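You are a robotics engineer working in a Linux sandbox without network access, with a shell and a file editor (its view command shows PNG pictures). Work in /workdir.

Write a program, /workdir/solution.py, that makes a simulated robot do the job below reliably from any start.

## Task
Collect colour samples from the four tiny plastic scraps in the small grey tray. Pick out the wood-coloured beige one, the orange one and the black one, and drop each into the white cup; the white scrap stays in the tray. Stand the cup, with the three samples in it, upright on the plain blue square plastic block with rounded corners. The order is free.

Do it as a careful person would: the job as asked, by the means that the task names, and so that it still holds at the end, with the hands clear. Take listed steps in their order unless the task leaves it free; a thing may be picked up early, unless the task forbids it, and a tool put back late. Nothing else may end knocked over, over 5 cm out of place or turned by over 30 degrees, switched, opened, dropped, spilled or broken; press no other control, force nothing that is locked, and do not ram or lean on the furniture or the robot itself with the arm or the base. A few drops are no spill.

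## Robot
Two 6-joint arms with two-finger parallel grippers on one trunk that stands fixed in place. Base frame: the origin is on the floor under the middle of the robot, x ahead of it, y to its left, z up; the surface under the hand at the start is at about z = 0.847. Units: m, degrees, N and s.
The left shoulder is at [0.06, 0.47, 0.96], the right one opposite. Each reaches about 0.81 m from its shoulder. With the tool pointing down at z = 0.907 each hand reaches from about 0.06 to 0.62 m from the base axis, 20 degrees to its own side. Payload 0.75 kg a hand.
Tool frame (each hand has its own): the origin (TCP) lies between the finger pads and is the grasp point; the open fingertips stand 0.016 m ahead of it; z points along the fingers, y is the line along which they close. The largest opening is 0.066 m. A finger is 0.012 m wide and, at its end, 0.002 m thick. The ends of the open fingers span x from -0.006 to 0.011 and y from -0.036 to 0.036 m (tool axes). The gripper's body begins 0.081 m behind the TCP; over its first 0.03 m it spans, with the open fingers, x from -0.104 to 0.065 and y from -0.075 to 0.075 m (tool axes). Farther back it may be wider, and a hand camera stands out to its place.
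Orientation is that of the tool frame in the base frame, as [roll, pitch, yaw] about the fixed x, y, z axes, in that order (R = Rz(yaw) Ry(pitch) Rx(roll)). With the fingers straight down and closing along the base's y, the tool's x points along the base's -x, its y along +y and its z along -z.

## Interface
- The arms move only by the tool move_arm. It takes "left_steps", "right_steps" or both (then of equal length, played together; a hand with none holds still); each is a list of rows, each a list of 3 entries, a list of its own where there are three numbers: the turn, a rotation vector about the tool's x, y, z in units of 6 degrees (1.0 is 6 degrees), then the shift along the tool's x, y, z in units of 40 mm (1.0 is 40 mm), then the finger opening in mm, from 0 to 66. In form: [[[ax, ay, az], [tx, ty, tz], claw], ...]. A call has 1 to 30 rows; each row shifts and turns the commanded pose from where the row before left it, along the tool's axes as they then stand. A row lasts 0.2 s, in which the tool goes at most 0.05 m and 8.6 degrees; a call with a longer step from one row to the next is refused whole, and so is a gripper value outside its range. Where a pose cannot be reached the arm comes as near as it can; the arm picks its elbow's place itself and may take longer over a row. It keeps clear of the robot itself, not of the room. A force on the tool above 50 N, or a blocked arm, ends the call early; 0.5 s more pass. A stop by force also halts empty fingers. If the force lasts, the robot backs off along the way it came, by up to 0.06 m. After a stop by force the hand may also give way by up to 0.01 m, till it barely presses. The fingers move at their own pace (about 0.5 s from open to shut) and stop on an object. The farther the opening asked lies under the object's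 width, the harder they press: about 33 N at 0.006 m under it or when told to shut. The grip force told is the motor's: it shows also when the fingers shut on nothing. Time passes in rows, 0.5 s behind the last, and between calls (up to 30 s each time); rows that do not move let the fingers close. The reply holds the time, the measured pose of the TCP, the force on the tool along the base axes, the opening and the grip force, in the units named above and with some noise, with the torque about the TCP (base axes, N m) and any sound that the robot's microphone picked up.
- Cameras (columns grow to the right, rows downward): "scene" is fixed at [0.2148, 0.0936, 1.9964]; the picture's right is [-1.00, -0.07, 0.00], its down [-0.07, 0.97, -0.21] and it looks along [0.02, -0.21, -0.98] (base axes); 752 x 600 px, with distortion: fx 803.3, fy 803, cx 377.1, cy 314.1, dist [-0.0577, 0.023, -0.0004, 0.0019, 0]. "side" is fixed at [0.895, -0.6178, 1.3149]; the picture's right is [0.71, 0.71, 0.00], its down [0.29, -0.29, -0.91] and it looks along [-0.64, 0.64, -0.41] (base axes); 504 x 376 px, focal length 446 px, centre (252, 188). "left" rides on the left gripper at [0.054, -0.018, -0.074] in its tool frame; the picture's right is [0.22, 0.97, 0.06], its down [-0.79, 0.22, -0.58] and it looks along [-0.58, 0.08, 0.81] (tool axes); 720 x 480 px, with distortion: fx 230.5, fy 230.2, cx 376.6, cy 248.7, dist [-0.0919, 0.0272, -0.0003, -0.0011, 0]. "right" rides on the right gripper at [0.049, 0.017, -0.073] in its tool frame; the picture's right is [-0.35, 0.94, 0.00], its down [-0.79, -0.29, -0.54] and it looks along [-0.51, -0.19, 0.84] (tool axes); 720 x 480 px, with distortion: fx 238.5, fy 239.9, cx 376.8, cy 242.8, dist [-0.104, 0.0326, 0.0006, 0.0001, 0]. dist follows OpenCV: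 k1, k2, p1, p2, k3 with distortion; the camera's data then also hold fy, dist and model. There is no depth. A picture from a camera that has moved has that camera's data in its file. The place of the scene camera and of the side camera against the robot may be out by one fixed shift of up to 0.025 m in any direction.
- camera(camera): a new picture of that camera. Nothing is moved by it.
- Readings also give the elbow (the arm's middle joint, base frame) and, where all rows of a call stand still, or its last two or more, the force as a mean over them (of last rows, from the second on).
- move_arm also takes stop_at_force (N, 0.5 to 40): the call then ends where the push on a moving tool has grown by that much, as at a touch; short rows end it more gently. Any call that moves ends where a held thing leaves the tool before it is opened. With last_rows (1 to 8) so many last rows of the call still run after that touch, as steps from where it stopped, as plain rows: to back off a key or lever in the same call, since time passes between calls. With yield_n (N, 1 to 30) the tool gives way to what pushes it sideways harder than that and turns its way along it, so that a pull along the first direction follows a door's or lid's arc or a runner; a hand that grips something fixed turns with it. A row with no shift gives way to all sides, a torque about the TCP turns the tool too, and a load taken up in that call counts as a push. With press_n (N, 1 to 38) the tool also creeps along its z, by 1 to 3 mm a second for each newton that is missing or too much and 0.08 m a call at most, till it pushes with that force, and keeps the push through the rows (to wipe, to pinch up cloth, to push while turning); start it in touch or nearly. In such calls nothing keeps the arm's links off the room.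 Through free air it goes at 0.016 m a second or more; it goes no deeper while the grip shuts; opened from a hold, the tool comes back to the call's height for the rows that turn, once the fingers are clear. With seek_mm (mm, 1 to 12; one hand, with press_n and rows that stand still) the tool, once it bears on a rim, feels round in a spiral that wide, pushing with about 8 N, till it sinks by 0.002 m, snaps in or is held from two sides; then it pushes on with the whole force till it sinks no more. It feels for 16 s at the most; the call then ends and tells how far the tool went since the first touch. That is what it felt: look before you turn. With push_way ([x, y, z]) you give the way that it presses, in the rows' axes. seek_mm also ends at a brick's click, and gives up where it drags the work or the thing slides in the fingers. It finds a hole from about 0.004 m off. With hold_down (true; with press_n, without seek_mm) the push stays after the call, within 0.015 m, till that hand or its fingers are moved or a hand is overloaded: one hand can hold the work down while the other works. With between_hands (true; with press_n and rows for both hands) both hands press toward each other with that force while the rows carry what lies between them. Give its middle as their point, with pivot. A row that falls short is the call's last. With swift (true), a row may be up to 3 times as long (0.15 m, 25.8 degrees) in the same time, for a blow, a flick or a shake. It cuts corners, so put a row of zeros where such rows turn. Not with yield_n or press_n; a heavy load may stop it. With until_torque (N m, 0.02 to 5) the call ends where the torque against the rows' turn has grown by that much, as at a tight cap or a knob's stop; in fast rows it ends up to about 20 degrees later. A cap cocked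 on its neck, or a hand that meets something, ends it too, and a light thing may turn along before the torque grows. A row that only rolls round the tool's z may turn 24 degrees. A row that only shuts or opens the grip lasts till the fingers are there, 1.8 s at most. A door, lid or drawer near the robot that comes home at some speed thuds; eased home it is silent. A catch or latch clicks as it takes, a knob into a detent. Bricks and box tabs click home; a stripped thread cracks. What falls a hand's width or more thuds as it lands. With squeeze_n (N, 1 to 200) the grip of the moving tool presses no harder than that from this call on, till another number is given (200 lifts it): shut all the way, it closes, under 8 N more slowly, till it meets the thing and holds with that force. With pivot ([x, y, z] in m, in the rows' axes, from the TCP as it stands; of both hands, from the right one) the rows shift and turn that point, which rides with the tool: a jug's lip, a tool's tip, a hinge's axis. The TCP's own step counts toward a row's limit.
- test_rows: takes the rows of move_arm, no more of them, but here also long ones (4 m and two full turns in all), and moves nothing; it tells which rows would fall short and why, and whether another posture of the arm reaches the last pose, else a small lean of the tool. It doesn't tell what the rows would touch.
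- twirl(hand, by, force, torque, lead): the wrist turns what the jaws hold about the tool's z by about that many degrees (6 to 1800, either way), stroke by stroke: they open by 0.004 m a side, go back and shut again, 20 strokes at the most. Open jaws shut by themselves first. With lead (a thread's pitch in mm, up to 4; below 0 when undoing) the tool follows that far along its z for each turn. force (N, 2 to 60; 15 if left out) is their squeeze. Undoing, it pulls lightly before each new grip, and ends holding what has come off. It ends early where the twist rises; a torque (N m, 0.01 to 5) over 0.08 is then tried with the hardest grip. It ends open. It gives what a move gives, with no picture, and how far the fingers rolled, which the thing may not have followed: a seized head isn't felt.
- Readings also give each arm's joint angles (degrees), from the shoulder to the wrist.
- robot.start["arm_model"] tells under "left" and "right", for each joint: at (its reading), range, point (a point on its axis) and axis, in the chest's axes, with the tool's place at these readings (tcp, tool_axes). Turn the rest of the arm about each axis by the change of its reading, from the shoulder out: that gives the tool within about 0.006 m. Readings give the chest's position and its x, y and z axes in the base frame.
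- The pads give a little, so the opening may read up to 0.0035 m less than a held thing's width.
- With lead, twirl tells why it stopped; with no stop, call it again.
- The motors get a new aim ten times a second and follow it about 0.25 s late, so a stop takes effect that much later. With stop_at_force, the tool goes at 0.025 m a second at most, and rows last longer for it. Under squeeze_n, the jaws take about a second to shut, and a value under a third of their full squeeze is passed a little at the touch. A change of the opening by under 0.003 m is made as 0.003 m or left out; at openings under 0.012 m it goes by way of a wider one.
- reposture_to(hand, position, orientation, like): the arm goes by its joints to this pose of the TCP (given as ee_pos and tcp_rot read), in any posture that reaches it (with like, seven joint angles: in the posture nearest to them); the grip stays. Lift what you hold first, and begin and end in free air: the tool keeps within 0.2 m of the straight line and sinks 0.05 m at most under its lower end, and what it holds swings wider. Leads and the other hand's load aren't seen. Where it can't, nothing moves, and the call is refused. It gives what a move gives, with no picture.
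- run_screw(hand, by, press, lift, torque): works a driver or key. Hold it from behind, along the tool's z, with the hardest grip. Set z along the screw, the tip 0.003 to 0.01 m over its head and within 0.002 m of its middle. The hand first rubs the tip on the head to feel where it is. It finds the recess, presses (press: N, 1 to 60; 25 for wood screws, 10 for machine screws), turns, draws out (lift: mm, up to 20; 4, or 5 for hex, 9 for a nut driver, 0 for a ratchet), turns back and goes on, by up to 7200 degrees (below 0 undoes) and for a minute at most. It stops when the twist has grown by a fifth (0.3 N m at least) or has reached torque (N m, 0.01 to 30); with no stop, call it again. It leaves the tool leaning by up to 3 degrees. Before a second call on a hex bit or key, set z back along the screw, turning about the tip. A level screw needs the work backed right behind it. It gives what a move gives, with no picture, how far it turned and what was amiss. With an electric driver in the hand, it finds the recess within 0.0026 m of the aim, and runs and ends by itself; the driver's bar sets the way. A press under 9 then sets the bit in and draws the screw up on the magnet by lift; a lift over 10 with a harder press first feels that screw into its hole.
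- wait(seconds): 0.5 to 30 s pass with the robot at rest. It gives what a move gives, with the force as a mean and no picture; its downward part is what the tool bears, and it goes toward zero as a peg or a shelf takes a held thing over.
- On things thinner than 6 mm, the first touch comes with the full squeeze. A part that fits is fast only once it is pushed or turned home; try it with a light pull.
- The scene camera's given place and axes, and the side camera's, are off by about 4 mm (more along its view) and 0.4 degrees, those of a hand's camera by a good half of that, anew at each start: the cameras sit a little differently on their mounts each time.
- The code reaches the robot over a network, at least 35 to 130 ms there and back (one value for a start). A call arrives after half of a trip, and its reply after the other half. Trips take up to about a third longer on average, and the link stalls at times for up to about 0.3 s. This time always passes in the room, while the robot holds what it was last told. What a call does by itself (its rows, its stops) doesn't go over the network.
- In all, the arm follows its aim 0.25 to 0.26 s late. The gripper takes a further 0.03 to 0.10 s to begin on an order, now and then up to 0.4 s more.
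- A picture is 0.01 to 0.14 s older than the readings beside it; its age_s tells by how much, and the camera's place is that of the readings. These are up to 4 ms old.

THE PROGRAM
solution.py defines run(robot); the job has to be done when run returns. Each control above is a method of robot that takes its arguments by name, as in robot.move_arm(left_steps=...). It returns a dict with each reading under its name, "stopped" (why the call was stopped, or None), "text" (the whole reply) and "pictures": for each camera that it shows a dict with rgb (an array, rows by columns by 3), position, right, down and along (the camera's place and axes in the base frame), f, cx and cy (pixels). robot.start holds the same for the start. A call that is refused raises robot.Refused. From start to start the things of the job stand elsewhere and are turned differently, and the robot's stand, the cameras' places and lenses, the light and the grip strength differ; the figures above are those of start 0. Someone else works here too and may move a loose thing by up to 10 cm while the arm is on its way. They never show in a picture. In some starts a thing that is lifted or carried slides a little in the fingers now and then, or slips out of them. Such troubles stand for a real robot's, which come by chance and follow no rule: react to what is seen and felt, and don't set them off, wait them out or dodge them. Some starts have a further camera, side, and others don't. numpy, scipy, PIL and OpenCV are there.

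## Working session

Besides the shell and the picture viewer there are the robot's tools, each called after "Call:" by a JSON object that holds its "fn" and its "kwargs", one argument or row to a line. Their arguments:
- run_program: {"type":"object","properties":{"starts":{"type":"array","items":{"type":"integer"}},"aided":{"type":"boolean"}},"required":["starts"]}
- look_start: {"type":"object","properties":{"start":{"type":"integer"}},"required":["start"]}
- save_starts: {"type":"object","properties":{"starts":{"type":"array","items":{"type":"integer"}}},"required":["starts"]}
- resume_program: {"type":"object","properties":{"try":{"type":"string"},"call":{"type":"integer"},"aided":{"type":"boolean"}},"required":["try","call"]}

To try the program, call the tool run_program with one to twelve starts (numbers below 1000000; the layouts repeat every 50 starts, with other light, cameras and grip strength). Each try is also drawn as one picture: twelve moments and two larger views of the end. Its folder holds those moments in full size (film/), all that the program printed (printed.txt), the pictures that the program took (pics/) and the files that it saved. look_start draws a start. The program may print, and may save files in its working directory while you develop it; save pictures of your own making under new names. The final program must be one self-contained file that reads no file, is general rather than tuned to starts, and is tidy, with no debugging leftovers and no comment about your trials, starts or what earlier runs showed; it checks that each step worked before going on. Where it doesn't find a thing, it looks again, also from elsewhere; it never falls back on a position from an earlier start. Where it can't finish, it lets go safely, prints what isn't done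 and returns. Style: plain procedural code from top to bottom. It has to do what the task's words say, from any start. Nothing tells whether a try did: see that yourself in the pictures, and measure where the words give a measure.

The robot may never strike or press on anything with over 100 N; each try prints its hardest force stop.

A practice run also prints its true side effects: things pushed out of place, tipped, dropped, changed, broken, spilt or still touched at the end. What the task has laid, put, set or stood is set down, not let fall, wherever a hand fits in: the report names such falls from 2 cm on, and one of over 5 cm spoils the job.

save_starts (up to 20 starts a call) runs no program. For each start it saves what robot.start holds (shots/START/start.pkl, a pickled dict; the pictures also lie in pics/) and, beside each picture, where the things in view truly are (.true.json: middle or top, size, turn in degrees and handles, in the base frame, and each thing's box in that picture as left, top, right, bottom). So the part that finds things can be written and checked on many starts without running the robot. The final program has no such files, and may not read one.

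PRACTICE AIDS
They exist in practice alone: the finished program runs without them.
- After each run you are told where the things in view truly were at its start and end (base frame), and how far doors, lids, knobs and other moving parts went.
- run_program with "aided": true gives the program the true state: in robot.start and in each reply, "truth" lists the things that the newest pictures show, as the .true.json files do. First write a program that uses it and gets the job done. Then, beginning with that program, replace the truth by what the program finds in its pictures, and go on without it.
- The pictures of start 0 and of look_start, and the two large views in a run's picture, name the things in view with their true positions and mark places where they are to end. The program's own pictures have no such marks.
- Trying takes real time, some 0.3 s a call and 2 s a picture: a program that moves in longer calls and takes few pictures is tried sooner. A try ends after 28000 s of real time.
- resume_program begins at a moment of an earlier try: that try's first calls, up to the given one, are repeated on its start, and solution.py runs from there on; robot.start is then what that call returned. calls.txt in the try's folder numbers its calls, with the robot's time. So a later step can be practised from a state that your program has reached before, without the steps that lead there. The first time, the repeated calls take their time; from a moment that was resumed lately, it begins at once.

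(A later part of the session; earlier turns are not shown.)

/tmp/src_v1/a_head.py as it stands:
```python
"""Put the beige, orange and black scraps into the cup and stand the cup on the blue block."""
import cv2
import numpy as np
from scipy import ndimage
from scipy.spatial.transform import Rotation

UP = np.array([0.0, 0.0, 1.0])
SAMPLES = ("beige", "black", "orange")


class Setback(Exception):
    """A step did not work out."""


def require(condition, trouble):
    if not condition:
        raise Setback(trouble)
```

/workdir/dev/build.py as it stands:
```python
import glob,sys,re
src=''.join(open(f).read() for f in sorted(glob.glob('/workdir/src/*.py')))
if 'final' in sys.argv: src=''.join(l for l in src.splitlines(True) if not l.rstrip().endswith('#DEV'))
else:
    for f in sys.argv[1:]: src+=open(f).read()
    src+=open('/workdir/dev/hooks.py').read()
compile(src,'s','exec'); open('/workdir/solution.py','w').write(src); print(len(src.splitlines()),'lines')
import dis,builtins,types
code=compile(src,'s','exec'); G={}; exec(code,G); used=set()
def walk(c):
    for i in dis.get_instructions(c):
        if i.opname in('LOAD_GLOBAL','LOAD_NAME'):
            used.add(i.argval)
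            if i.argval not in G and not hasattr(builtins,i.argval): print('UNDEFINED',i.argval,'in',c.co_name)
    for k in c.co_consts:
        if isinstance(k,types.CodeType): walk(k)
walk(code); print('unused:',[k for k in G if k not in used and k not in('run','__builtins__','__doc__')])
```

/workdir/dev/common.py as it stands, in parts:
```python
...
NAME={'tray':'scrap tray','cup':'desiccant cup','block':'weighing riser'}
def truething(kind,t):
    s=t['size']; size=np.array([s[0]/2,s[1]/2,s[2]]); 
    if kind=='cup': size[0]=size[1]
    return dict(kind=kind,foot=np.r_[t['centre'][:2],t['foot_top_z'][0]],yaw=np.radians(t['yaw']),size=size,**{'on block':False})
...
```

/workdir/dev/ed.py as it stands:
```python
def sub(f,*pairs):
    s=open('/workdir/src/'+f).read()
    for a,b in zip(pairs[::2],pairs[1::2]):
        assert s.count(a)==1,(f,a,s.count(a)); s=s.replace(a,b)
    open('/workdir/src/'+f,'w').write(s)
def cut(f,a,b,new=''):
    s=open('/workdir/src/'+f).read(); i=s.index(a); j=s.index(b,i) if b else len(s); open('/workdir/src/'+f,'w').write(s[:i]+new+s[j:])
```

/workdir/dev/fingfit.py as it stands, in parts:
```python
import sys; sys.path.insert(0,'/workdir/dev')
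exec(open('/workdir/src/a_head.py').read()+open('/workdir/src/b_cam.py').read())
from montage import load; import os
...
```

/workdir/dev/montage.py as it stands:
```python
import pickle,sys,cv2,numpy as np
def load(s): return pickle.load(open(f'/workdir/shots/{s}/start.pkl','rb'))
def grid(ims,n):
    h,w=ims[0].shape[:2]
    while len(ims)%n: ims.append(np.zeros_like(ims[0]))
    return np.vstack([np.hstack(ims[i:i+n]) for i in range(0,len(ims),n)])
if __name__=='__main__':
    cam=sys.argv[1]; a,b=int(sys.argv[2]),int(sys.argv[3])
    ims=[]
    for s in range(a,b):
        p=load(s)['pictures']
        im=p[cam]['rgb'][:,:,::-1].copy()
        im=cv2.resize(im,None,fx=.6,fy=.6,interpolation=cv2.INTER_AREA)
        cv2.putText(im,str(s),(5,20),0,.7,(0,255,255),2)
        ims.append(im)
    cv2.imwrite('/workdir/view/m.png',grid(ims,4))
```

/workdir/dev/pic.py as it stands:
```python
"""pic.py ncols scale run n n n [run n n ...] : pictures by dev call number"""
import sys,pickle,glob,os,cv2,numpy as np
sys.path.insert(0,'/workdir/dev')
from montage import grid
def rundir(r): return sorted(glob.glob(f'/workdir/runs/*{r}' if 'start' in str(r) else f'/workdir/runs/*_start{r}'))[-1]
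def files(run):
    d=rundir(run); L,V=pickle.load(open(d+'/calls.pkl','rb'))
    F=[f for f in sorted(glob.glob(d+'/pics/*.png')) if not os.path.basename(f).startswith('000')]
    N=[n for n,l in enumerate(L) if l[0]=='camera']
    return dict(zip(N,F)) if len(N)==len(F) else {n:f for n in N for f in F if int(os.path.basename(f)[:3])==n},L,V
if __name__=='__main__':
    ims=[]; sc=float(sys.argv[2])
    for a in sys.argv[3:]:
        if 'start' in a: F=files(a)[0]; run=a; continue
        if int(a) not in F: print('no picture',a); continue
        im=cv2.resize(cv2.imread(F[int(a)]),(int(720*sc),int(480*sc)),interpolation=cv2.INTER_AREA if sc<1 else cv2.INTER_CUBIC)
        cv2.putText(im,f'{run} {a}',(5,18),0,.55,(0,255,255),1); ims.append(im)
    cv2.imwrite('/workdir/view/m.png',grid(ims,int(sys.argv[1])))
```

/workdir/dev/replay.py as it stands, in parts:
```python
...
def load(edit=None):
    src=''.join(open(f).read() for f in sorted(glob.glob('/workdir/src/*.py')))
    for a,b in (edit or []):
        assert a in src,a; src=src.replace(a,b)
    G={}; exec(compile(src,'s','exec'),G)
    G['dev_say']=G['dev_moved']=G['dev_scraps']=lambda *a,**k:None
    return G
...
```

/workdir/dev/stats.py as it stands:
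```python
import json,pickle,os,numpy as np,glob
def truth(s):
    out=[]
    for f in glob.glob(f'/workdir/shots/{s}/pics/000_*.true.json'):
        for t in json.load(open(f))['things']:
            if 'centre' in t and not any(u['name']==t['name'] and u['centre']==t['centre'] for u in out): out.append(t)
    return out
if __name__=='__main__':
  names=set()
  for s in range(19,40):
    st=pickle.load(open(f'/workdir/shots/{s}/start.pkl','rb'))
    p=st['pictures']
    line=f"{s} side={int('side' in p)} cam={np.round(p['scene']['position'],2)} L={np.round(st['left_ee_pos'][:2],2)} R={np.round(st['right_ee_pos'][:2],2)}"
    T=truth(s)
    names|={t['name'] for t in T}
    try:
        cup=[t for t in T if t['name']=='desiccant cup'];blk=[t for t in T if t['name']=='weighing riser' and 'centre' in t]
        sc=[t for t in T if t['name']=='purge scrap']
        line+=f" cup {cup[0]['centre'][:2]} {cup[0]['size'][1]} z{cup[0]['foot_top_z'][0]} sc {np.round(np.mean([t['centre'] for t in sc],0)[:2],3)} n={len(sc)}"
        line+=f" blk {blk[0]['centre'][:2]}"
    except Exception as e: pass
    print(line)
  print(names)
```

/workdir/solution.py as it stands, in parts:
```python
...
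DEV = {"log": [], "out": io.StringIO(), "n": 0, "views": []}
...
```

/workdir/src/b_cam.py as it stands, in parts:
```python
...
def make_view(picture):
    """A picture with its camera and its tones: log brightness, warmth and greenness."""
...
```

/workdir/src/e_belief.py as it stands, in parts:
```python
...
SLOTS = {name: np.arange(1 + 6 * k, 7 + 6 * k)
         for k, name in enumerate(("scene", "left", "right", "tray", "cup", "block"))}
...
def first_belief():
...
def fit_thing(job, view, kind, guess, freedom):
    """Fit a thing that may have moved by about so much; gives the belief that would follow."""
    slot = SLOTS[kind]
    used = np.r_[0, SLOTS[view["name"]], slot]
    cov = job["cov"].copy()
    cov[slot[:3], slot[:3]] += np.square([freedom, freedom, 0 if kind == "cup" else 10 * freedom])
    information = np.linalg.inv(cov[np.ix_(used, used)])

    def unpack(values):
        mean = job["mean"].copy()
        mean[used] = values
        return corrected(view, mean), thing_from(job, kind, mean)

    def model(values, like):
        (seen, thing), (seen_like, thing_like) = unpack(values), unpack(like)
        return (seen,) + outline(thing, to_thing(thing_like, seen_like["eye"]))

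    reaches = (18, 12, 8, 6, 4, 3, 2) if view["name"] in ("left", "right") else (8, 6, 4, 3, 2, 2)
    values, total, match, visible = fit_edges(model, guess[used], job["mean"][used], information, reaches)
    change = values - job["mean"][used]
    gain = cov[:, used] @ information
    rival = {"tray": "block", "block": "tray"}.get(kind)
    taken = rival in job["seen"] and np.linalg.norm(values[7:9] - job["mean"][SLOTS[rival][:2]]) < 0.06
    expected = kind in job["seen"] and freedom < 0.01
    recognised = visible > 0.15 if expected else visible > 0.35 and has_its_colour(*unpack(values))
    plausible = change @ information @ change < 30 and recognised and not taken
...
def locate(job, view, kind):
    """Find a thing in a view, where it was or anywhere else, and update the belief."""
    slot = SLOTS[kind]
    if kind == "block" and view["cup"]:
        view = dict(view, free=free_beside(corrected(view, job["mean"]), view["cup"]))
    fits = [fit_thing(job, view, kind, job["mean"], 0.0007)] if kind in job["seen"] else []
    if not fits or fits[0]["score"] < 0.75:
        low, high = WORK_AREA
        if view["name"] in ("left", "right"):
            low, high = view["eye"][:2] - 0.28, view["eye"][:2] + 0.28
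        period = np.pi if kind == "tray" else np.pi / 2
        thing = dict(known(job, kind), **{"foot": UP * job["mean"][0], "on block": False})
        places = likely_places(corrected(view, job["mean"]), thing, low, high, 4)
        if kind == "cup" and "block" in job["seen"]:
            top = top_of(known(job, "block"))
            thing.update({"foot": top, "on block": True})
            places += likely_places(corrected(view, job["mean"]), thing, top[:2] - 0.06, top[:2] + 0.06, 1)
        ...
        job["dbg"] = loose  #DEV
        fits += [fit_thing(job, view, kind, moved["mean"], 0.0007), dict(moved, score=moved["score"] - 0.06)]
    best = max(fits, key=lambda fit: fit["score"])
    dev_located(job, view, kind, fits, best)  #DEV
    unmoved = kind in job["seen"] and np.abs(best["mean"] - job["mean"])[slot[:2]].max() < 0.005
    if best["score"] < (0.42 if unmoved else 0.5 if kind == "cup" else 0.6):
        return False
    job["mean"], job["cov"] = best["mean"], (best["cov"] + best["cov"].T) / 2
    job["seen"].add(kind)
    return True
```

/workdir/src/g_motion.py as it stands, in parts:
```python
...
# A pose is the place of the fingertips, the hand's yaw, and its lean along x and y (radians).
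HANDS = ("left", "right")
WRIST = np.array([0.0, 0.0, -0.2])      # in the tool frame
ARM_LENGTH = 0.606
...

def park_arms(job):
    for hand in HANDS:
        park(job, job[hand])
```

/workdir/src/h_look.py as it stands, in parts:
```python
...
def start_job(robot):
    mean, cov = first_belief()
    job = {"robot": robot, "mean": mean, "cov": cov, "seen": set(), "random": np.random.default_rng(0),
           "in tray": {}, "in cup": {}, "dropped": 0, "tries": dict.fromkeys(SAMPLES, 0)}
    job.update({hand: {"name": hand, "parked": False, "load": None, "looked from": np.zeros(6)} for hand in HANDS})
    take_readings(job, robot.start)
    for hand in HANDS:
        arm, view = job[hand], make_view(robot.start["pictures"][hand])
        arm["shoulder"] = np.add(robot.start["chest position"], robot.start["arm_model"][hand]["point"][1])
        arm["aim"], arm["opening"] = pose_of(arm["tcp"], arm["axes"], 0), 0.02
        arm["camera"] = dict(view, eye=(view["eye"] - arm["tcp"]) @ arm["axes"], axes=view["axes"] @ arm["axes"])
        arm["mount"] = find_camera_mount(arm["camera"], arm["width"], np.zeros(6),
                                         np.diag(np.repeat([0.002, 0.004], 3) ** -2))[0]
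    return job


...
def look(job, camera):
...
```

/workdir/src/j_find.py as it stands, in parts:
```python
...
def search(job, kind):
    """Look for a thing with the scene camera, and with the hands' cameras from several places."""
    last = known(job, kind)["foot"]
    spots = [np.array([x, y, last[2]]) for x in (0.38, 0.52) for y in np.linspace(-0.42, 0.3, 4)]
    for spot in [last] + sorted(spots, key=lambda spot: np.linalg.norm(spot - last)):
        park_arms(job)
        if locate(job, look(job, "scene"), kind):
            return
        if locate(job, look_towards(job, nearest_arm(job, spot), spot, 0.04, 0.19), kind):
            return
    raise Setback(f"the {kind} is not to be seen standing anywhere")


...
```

View /workdir/view/m.png

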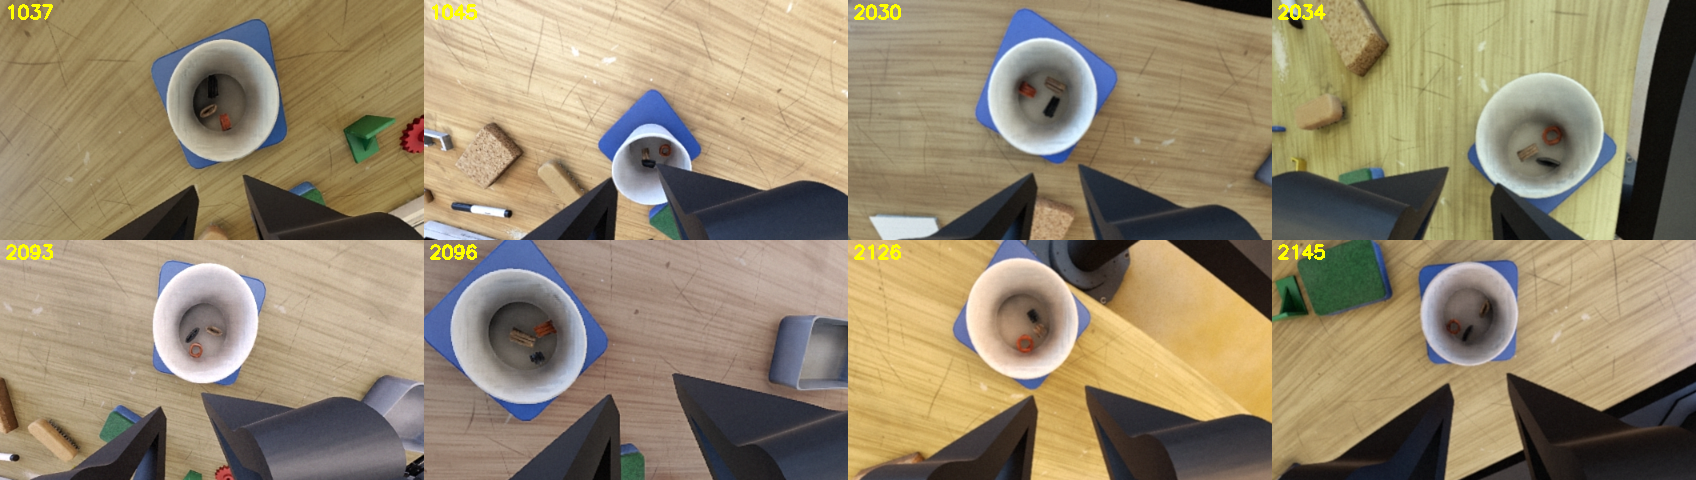

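```bash
cd /workdir && python3 dev/pic.py 2 1 052_start2145 3 052_start2096 3; grep "sees tray" runs/052_start2145/dev.txt | sed -n 6,14p | cut -c1-110
```

```text
 16   scene sees tray 0/2 score 0.53 m0.53 v1.00 c1 [318.3 291.4 855.6] 11 [73.3 45.8 44. ] err [ 0.  -0.  -4.
 18   left sees tray 0/2 score 0.26 m0.34 v0.75 c0 [587.1 -35.5 855.1] 68 [70.7 45.6 44.5] err [-0.   0.  -1.7
 20   scene sees tray 0/2 score 0.54 m0.54 v1.00 c2 [319.6 292.1 855.9] 11 [73.1 47.2 43.7] err [ 0.  -0.  -5.
 22   right sees tray 0/2 score 0.00 m0.54 v0.57 c9 [ 441.9 -195.4  860.3] -28 [76.6 46.6 45.2] err [-0.   0. 
 24   scene sees tray 0/2 score 0.53 m0.53 v1.00 c2 [319.  291.9 855.8] 11 [73.4 46.7 43.8] err [ 0.  -0.  -5.
 26   right sees tray 0/2 score 0.00 m0.45 v0.65 c6 [ 441.5 -182.4  857. ] 64 [65.2 50.9 45.3] err [-0.   0.  
 28   scene sees tray 0/2 score 0.00 m0.29 v1.00 c4 [ 474.4 -164.3  856.6] -26 [77.3 43.1 44.9] err [-0.   0. 
 30   left sees tray 0/2 score 0.78 m0.83 v0.83 c1 [346.7 298.6 853.7] -76 [66.4 46.2 44.8] err [ 0.  -0.  -0.
 32   left sees tray 0/1 score 0.80 m0.88 v0.72 c2 [345.2 301.8 855.2] -77 [65.2 45.9 45.3] err [ 0.7 -0.5 -2.
```

View /workdir/view/m.png

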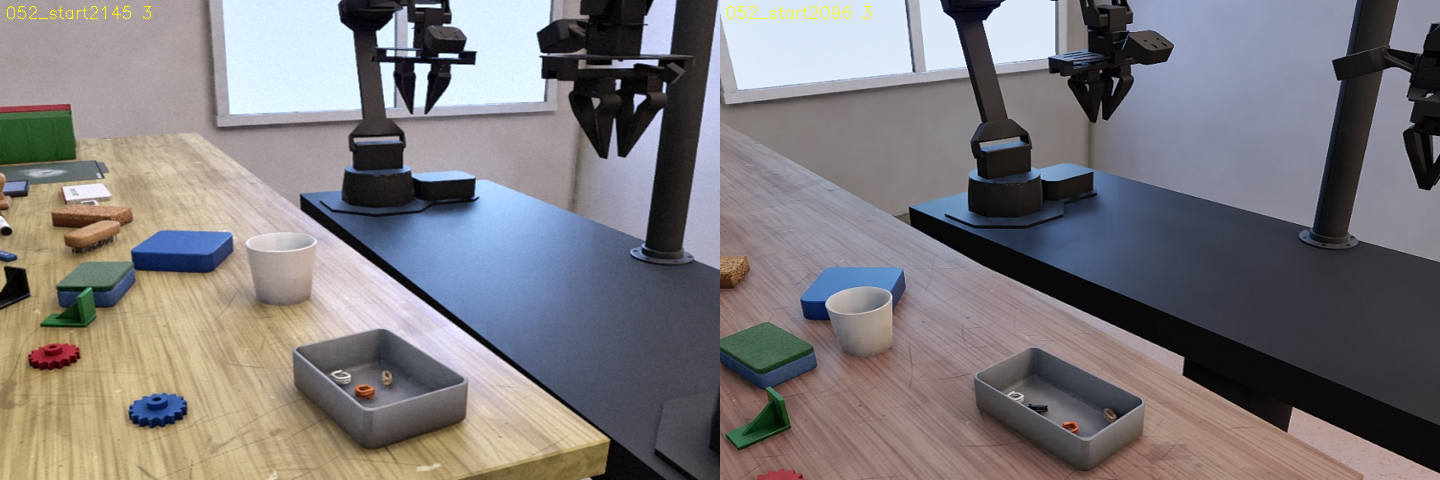

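```bash
cd /workdir/dev && cat > cand.py <<'EOF'
from common import *
import common
from stats import truth
common.dev_located=lambda job,view,kind,fits,best: job.__setitem__('best',best)
real=common.likely_places
for s in (2145,2045,2046,2093,2096,41,1037):
    st=load(s); T=truth(s); line=[]
    for n in (4,10):
        common.likely_places=lambda v,t,l,h,c: real(v,t,l,h,n if c>1 else 1)
        m,c=first_belief(); job=dict(mean=m,cov=c,seen=set())
        v=make_view(st['pictures']['scene']); v.update(name='scene',pivot=v['eye'],cup=None)
        t0=time.time()
        for k in ('block','cup','tray'):
            t=[t for t in T if t['name']==NAME[k]]; tt=truething(k,t[0])
            if n==10 and k!='block':
                best=0
                for dx in (-.02,-.01,0,.01,.02):
                  for dy in (-.04,-.02,0,.02):
                    g=job['mean'].copy(); g[SLOTS[k][:3]]=np.r_[tt['foot'][:2]+[dx,dy],tt['yaw']*(k!='cup')]; best=max(best,fit_thing(job,v,k,g,.1)['score'])
                line.append(f'[true {best:.2f}]')
            ok=locate(job,v,k)
            if k!='block': line.append(f"{k} {job['best']['score']:.2f} d{1e3*np.linalg.norm(job['best']['mean'][SLOTS[k][:2]]-tt['foot'][:2]):.0f} y{np.degrees(job['best']['mean'][SLOTS[k][2]]-tt['yaw'])%180*(k=='tray'):.0f}")
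        line.append('|')
    print(s,*line)
EOF
python3 cand.py
```

```text
2145 cup 0.00 d211 y0 tray 0.00 d467 y50 | [true 0.62] cup 0.30 d458 y0 [true 0.77] tray 0.55 d32 y90 |
2045 cup 0.00 d208 y0 tray 0.79 d20 y179 | [true 0.53] cup 0.33 d450 y0 [true 0.79] tray 0.79 d20 y179 |
2046 cup 0.27 d238 y0 tray 0.71 d10 y0 | [true 0.17] cup 0.26 d240 y0 [true 0.71] tray 0.71 d10 y0 |
2093 cup 0.00 d5 y0 tray 0.84 d8 y180 | [true 0.21] cup 0.35 d451 y0 [true 0.85] tray 0.84 d8 y180 |
2096 cup 0.29 d324 y0 tray 0.88 d15 y1 | [true 0.64] cup 0.29 d324 y0 [true 0.90] tray 0.88 d15 y1 |
41 cup 1.00 d16 y0 tray 0.00 d479 y118 | [true 1.00] cup 1.00 d16 y0 [true 0.62] tray 0.62 d15 y179 |
1037 cup 0.87 d7 y0 tray 0.00 d313 y170 | [true 0.89] cup 0.87 d7 y0 [true 0.54] tray 0.00 d313 y170 |
```

```bash
cd /workdir/dev && python3 - <<'EOF'
from ed import *
sub('e_belief.py',
'''    information = np.linalg.inv(cov[np.ix_(used, used)])

    def unpack''','''    if freedom > 0.01 and kind in job["seen"] - job["seen close"]:
        sizes = np.ix_(slot[3:], slot[3:])
        cov[sizes] += first_belief()[1][sizes]
    information = np.linalg.inv(cov[np.ix_(used, used)])

    def unpack''',
'''    job["seen"].add(kind)
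''','''    job["seen"].add(kind)
    if view["name"] in HANDS:
        job["seen close"].add(kind)
''',
'''(18, 12, 8, 6, 4, 3, 2) if view["name"] in ("left", "right")''','''(18, 12, 8, 6, 4, 3, 2) if view["name"] in HANDS''',
'''        if view["name"] in ("left", "right"):''','''        if view["name"] in HANDS:''')
sub('g_motion.py','''HANDS = ("left", "right")
''','')
sub('a_head.py','''SAMPLES = ''','''HANDS = ("left", "right")
SAMPLES = ''')
sub('h_look.py','''    job = {"robot": robot, "mean": mean, "cov": cov, "seen": set(), "random": np.random.default_rng(0),
           "in tray": {}, "in cup": {}, "dropped": 0, "tries": dict.fromkeys(SAMPLES, 0)}''',
'''    job = {"robot": robot, "mean": mean, "cov": cov, "seen": set(), "seen close": set(), "in tray": {}, "in cup": {},
           "dropped": 0, "tries": dict.fromkeys(SAMPLES, 0), "random": np.random.default_rng(0)}''')
sub('j_find.py',
'''    """Look for a thing with the scene camera, and with the hands' cameras from several places."""''',
'''    """Look for a thing from several places. The scene camera counts only once a hand's camera has confirmed it."""''',
'''        park_arms(job)
        if locate(job, look(job, "scene"), kind):
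            return
''','''        if kind in job["seen close"]:
            park_arms(job)
            if locate(job, look(job, "scene"), kind):
                return
''')
EOF
cat > x_false.py <<'EOF'


# ---- plant false scene detections
real_survey = survey
PLANT = [1]
def survey(job):
    view = real_survey(job)
    if PLANT[0]:
        PLANT[0] = 0
        t = SLOTS["tray"]
        job["mean"][t[:5]] += [-0.028, 0.015, 1.57, 0.009, -0.004]
        job["mean"][SLOTS["cup"][:2]] += [0.04, -0.15]
        job["mean"][SLOTS["block"][:2]] = [0.52, -0.45]
        job["seen close"].clear()
    return view
EOF
sed -i "s/seen=set())/seen=set(),**{'seen close':set()})/" scenetest2.py cand.py
cd .. && python3 dev/build.py dev/x_false.py
```

```text
1502 lines
unused: ['time']
```

Call:
{"fn": "run_program", "kwargs": {
  "starts": [2145,2005,2009],
  "aided": true
}}

```text
start 2145: the program ran to its end; ended at 227 s after 156 calls; force stops 0; side effects: none; picture: runs/053_start2145/film.png
truly, at the start (base frame, m): purge scrap middle [0.328, 0.275, 0.866], turned 28.0 degrees; desiccant cup middle [0.357, 0.017, 0.896], turned 27.0 degrees; purge scrap middle [0.354, 0.292, 0.866], turned 97.0 degrees; purge scrap middle [0.338, 0.336, 0.866], turned -170.0 degrees; weighing riser top [0.45, -0.169, 0.887], turned 149.0 degrees; scrap tray middle [0.347, 0.3, 0.878], turned -79.0 degrees; purge scrap middle [0.365, 0.26, 0.866], turned -79.0 degrees; printed gear middle [0.52, 0.259, 0.864], turned -67.0 degrees; printer nine screen middle [0.641, 0.244, 1.313], turned to -0.0 degrees (shut -12.0, open 25.0); sanding block middle [0.567, -0.418, 0.871], turned -34.0 degrees; printed clip middle [0.572, -0.519, 0.864], turned 97.0 degrees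; nail brush middle [0.566, -0.278, 0.873], turned -128.0 degrees; job card middle [0.578, -0.651, 0.866], turned -83.0 degrees; printed gear middle [0.605, 0.119, 0.864], turned -34.0 degrees; weighing riser middle [0.45, -0.169, 0.871], turned 153.0 degrees; pad of job cards middle [0.581, -0.648, 0.861], turned -85.0 degrees
truly, at the end (base frame, m): purge scrap middle [0.454, -0.172, 0.898], turned 111.0 degrees; desiccant cup middle [0.452, -0.168, 0.927], turned 7.0 degrees; purge scrap middle [0.431, -0.173, 0.899], turned -168.0 degrees; purge scrap middle [0.463, -0.157, 0.898], turned -105.0 degrees; weighing riser top [0.45, -0.169, 0.887], turned 149.0 degrees; scrap tray middle [0.347, 0.301, 0.878], turned -79.0 degrees; purge scrap middle [0.364, 0.26, 0.866], turned -79.0 degrees; weighing riser middle [0.45, -0.169, 0.871], turned 153.0 degrees
truly, parts that move: printer nine screen turns from -12 (shut) to 25 (open) degrees: -0 at the start, -0 to -0 on the way, -0 at the end; printer nine bed slides from -220 (shut) to 24 (open) mm: -120 at the start, -120 to -120 on the way, -120 at the end; dryer heat dial turns from -50 (shut) to 50 (open) degrees: -50 at the start, -50 to -50 on the way, -50 at the end
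Done.

start 2005: the program ran to its end; ended at 190 s after 131 calls; force stops 0; side effects: none; picture: runs/053_start2005/film.png
truly, at the start (base frame, m): purge scrap middle [0.37, 0.148, 0.855], turned -53.0 degrees; desiccant cup middle [0.409, -0.044, 0.885], turned 153.0 degrees; purge scrap middle [0.376, 0.094, 0.855], turned -66.0 degrees; purge scrap middle [0.39, 0.125, 0.855], turned -74.0 degrees; weighing riser top [0.416, -0.216, 0.874], turned 93.0 degrees; scrap tray middle [0.379, 0.112, 0.867], turned -68.0 degrees; purge scrap middle [0.406, 0.071, 0.855], turned -68.0 degrees; weighing riser middle [0.416, -0.216, 0.86], turned 97.0 degrees; printed gear middle [0.604, 0.156, 0.853], turned -80.0 degrees; printed bracket middle [0.615, 0.053, 0.866], turned -58.0 degrees
truly, at the end (base frame, m): purge scrap middle [0.404, -0.22, 0.886], turned 157.0 degrees; desiccant cup middle [0.416, -0.214, 0.914], turned 141.0 degrees; purge scrap middle [0.422, -0.2, 0.885], turned 150.0 degrees; purge scrap middle [0.404, -0.201, 0.885], turned -102.0 degrees; weighing riser top [0.416, -0.216, 0.874], turned 93.0 degrees; scrap tray middle [0.371, 0.118, 0.867], turned -66.0 degrees; weighing riser middle [0.416, -0.216, 0.86], turned 97.0 degrees; purge scrap middle [0.4, 0.077, 0.855], turned -66.0 degrees
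Done.

start 2009: the program ran to its end; ended at 268 s after 184 calls; force stops 0; side effects: none; picture: runs/053_start2009/film.png
truly, at the start (base frame, m): purge scrap middle [0.374, -0.12, 0.863], turned -5.0 degrees; desiccant cup middle [0.418, 0.063, 0.888], turned -85.0 degrees; purge scrap middle [0.371, -0.167, 0.863], turned 125.0 degrees; purge scrap middle [0.339, -0.171, 0.863], turned -158.0 degrees; weighing riser top [0.382, 0.269, 0.883], turned -108.0 degrees; scrap tray middle [0.365, -0.166, 0.877], turned -97.0 degrees; purge scrap middle [0.369, -0.21, 0.863], turned -97.0 degrees; weighing riser middle [0.382, 0.269, 0.868], turned -104.0 degrees; printed gear middle [0.529, 0.133, 0.861], turned -121.0 degrees; printed bracket middle [0.53, 0.018, 0.872], turned 5.0 degrees; sponge middle [0.619, -0.15, 0.869]; nail brush middle [0.635, -0.305, 0.87], turned -86.0 degrees; printed gear middle [0.607, 0.074, 0.861], turned -97.0 degrees
truly, at the end (base frame, m): desiccant cup middle [0.418, 0.063, 0.888], turned -85.0 degrees; purge scrap middle [0.422, 0.06, 0.864], turned 161.0 degrees; weighing riser top [0.382, 0.269, 0.883], turned -108.0 degrees; scrap tray middle [0.365, -0.166, 0.877], turned -97.0 degrees; purge scrap middle [0.369, -0.21, 0.863], turned -97.0 degrees; weighing riser middle [0.382, 0.269, 0.868], turned -104.0 degrees
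truly, parts that move: printer nine screen turns from -12 (shut) to 25 (open) degrees: -0 at the start, -0 to -0 on the way, -0 at the end; dryer heat dial turns from -50 (shut) to 50 (open) degrees: -50 at the start, -50 to -50 on the way, -50 at the end; printer nine bed slides from -220 (shut) to 24 (open) mm: -120 at the start, -120 to -120 on the way, -120 at the end; dryer start key slides from 0 (shut) to 2 (open) mm: -0 at the start, -0 to -0 on the way, -0 at the end
Setback: the block is not to be seen standing anywhere
Setback: the block is not to be seen standing anywhere
Setback: the block is not to be seen standing anywhere
Setback: the block is not to be seen standing anywhere
Not done: the cup does not stand on the block
```

```bash
cd /workdir && grep "sees block" runs/053_start2009/dev.txt | grep " 26[0-9]\.\| 27[0-9]\." | head -3 | cut -c1-110; cd dev && python3 - <<'EOF'
from ed import *
sub('e_belief.py',
'''        sizes = np.ix_(slot[3:], slot[3:])
        cov[sizes] += first_belief()[1][sizes]
''','''        cov[np.ix_(slot, slot)] += first_belief()[1][np.ix_(slot, slot)]
''',
'''    """Fit a thing that may have moved by about so much; gives the belief that would follow."""''',
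'''    """Fit a thing that may have moved by about so much, or been mistaken from afar; gives the new belief."""''')
EOF
cd .. && python3 dev/build.py dev/x_false.py
```

```text
1501 lines
unused: ['time']
```

Call:
{"fn": "run_program", "kwargs": {
  "starts": [2009,2041],
  "aided": true
}}

```text
start 2009: the program ran to its end; ended at 170 s after 129 calls; force stops 0; side effects: none; picture: runs/054_start2009/film.png
truly, at the start (base frame, m): purge scrap middle [0.374, -0.12, 0.863], turned -5.0 degrees; desiccant cup middle [0.418, 0.063, 0.888], turned -85.0 degrees; purge scrap middle [0.371, -0.167, 0.863], turned 125.0 degrees; purge scrap middle [0.339, -0.171, 0.863], turned -158.0 degrees; weighing riser top [0.382, 0.269, 0.883], turned -108.0 degrees; scrap tray middle [0.365, -0.166, 0.877], turned -97.0 degrees; purge scrap middle [0.369, -0.21, 0.863], turned -97.0 degrees; weighing riser middle [0.382, 0.269, 0.868], turned -104.0 degrees; printed gear middle [0.529, 0.133, 0.861], turned -121.0 degrees; printed bracket middle [0.53, 0.018, 0.872], turned 5.0 degrees; sponge middle [0.619, -0.15, 0.869]; nail brush middle [0.635, -0.305, 0.87], turned -86.0 degrees; printed gear middle [0.607, 0.074, 0.861], turned -97.0 degrees
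truly, at the end (base frame, m): purge scrap middle [0.371, 0.272, 0.895], turned 15.0 degrees; desiccant cup middle [0.378, 0.266, 0.919], turned -65.0 degrees; purge scrap middle [0.393, 0.257, 0.893], turned 10.0 degrees; purge scrap middle [0.363, 0.258, 0.895], turned 136.0 degrees; weighing riser top [0.381, 0.269, 0.883], turned -108.0 degrees; scrap tray middle [0.365, -0.166, 0.877], turned -97.0 degrees; purge scrap middle [0.369, -0.21, 0.863], turned -97.0 degrees; weighing riser middle [0.381, 0.269, 0.868], turned -104.0 degrees
truly, parts that move: printer nine screen turns from -12 (shut) to 25 (open) degrees: -0 at the start, -0 to -0 on the way, -0 at the end; printer nine bed slides from -220 (shut) to 24 (open) mm: -120 at the start, -120 to -120 on the way, -120 at the end; dryer heat dial turns from -50 (shut) to 50 (open) degrees: -50 at the start, -50 to -50 on the way, -50 at the end; dryer start key slides from 0 (shut) to 2 (open) mm: -0 at the start, -0 to -0 on the way, -0 at the end
Done.

start 2041: the program ran to its end; ended at 181 s after 139 calls; force stops 0; side effects: none; picture: runs/054_start2041/film.png
truly, at the start (base frame, m): purge scrap middle [0.433, -0.157, 0.859], turned -160.0 degrees; desiccant cup middle [0.286, 0.058, 0.886], turned -163.0 degrees; purge scrap middle [0.417, -0.181, 0.859], turned 24.0 degrees; purge scrap middle [0.447, -0.183, 0.859], turned -155.0 degrees; weighing riser top [0.349, 0.282, 0.879], turned 104.0 degrees; scrap tray middle [0.446, -0.181, 0.872], turned -103.0 degrees; purge scrap middle [0.445, -0.225, 0.859], turned -103.0 degrees; weighing riser middle [0.349, 0.282, 0.864], turned 108.0 degrees; sponge middle [0.573, -0.063, 0.865]; printed gear middle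 [0.491, 0.284, 0.857], turned -65.0 degrees; printed bracket middle [0.6, 0.062, 0.869], turned 45.0 degrees; nail brush middle [0.62, -0.18, 0.866], turned -125.0 degrees
truly, at the end (base frame, m): purge scrap middle [0.337, 0.293, 0.89], turned -49.0 degrees; desiccant cup middle [0.346, 0.282, 0.916], turned -134.0 degrees; purge scrap middle [0.355, 0.297, 0.889], turned 12.0 degrees; purge scrap middle [0.345, 0.265, 0.889], turned -137.0 degrees; weighing riser top [0.349, 0.282, 0.879], turned 104.0 degrees; weighing riser middle [0.349, 0.282, 0.864], turned 108.0 degrees; purge scrap middle [0.444, -0.221, 0.859], turned -104.0 degrees; scrap tray middle [0.446, -0.175, 0.872], turned -104.0 degrees
truly, parts that move: dryer heat dial turns from -50 (shut) to 50 (open) degrees: -50 at the start, -50 to -50 on the way, -50 at the end; dryer start key slides from 0 (shut) to 2 (open) mm: -0 at the start, -0 to -0 on the way, -0 at the end
Done.
```

```bash
cd /workdir && python3 dev/build.py
```

```text
1486 lines
unused: ['time']
```

Call:
{"fn": "run_program", "kwargs": {
  "starts": [1027],
  "aided": true
}}

```text
start 1027: the program ran to its end; ended at 151 s after 119 calls; force stops 0; side effects: none; picture: runs/055_start1027/film.png
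truly, at the start (base frame, m): purge scrap middle [0.397, 0.267, 0.865], turned -149.0 degrees; desiccant cup middle [0.415, 0.127, 0.896], turned -116.0 degrees; purge scrap middle [0.335, 0.307, 0.865], turned -74.0 degrees; purge scrap middle [0.342, 0.218, 0.865], turned -100.0 degrees; weighing riser top [0.323, -0.004, 0.885], turned 110.0 degrees; scrap tray middle [0.366, 0.257, 0.878], turned -80.0 degrees; purge scrap middle [0.384, 0.211, 0.865], turned -80.0 degrees; printed clip middle [0.541, -0.44, 0.863], turned 98.0 degrees; sanding block middle [0.548, -0.342, 0.87], turned -1.0 degrees; job card middle [0.54, -0.606, 0.866], turned -87.0 degrees; pad of job cards middle [0.544, -0.603, 0.86], turned -89.0 degrees; printer nine screen middle [0.67, 0.283, 1.312], turned to -0.0 degrees (shut -12.0, open 25.0); printed gear middle [0.551, 0.205, 0.863], turned 87.0 degrees; printed gear middle [0.576, 0.292, 0.863], turned -74.0 degrees
truly, at the end (base frame, m): purge scrap middle [0.311, 0.008, 0.897], turned 52.0 degrees; desiccant cup middle [0.322, -0.009, 0.926], turned -133.0 degrees; purge scrap middle [0.331, 0.007, 0.897], turned 55.0 degrees; purge scrap middle [0.338, -0.023, 0.897], turned 29.0 degrees; weighing riser top [0.323, -0.004, 0.885], turned 110.0 degrees; scrap tray middle [0.354, 0.262, 0.878], turned -79.0 degrees; purge scrap middle [0.374, 0.216, 0.865], turned -79.0 degrees; weighing riser middle [0.323, -0.004, 0.87], turned 114.0 degrees
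truly, parts that move: printer nine screen turns from -12 (shut) to 25 (open) degrees: -0 at the start, -0 to -0 on the way, -0 at the end
Done.
```

```bash
cd /workdir && python3 dev/build.py final && cp solution.py dev/final_v3.py; d=$(ls -d runs/*_start1027 | tail -1); echo $d; grep -v "ease miss\|  plan \|  look " $d/dev.txt | grep -B7 SETBACK | cut -c1-150 | head -30
```

```text
1433 lines
unused: []
runs/055_start1027
```

```bash
cd /workdir && grep -c "DEV\|dev_\|dbg\|truth" solution.py; awk 'length>120' solution.py | wc -l; cmp solution.py dev/final_v3.py && echo same
```

```text
0
0
same
```

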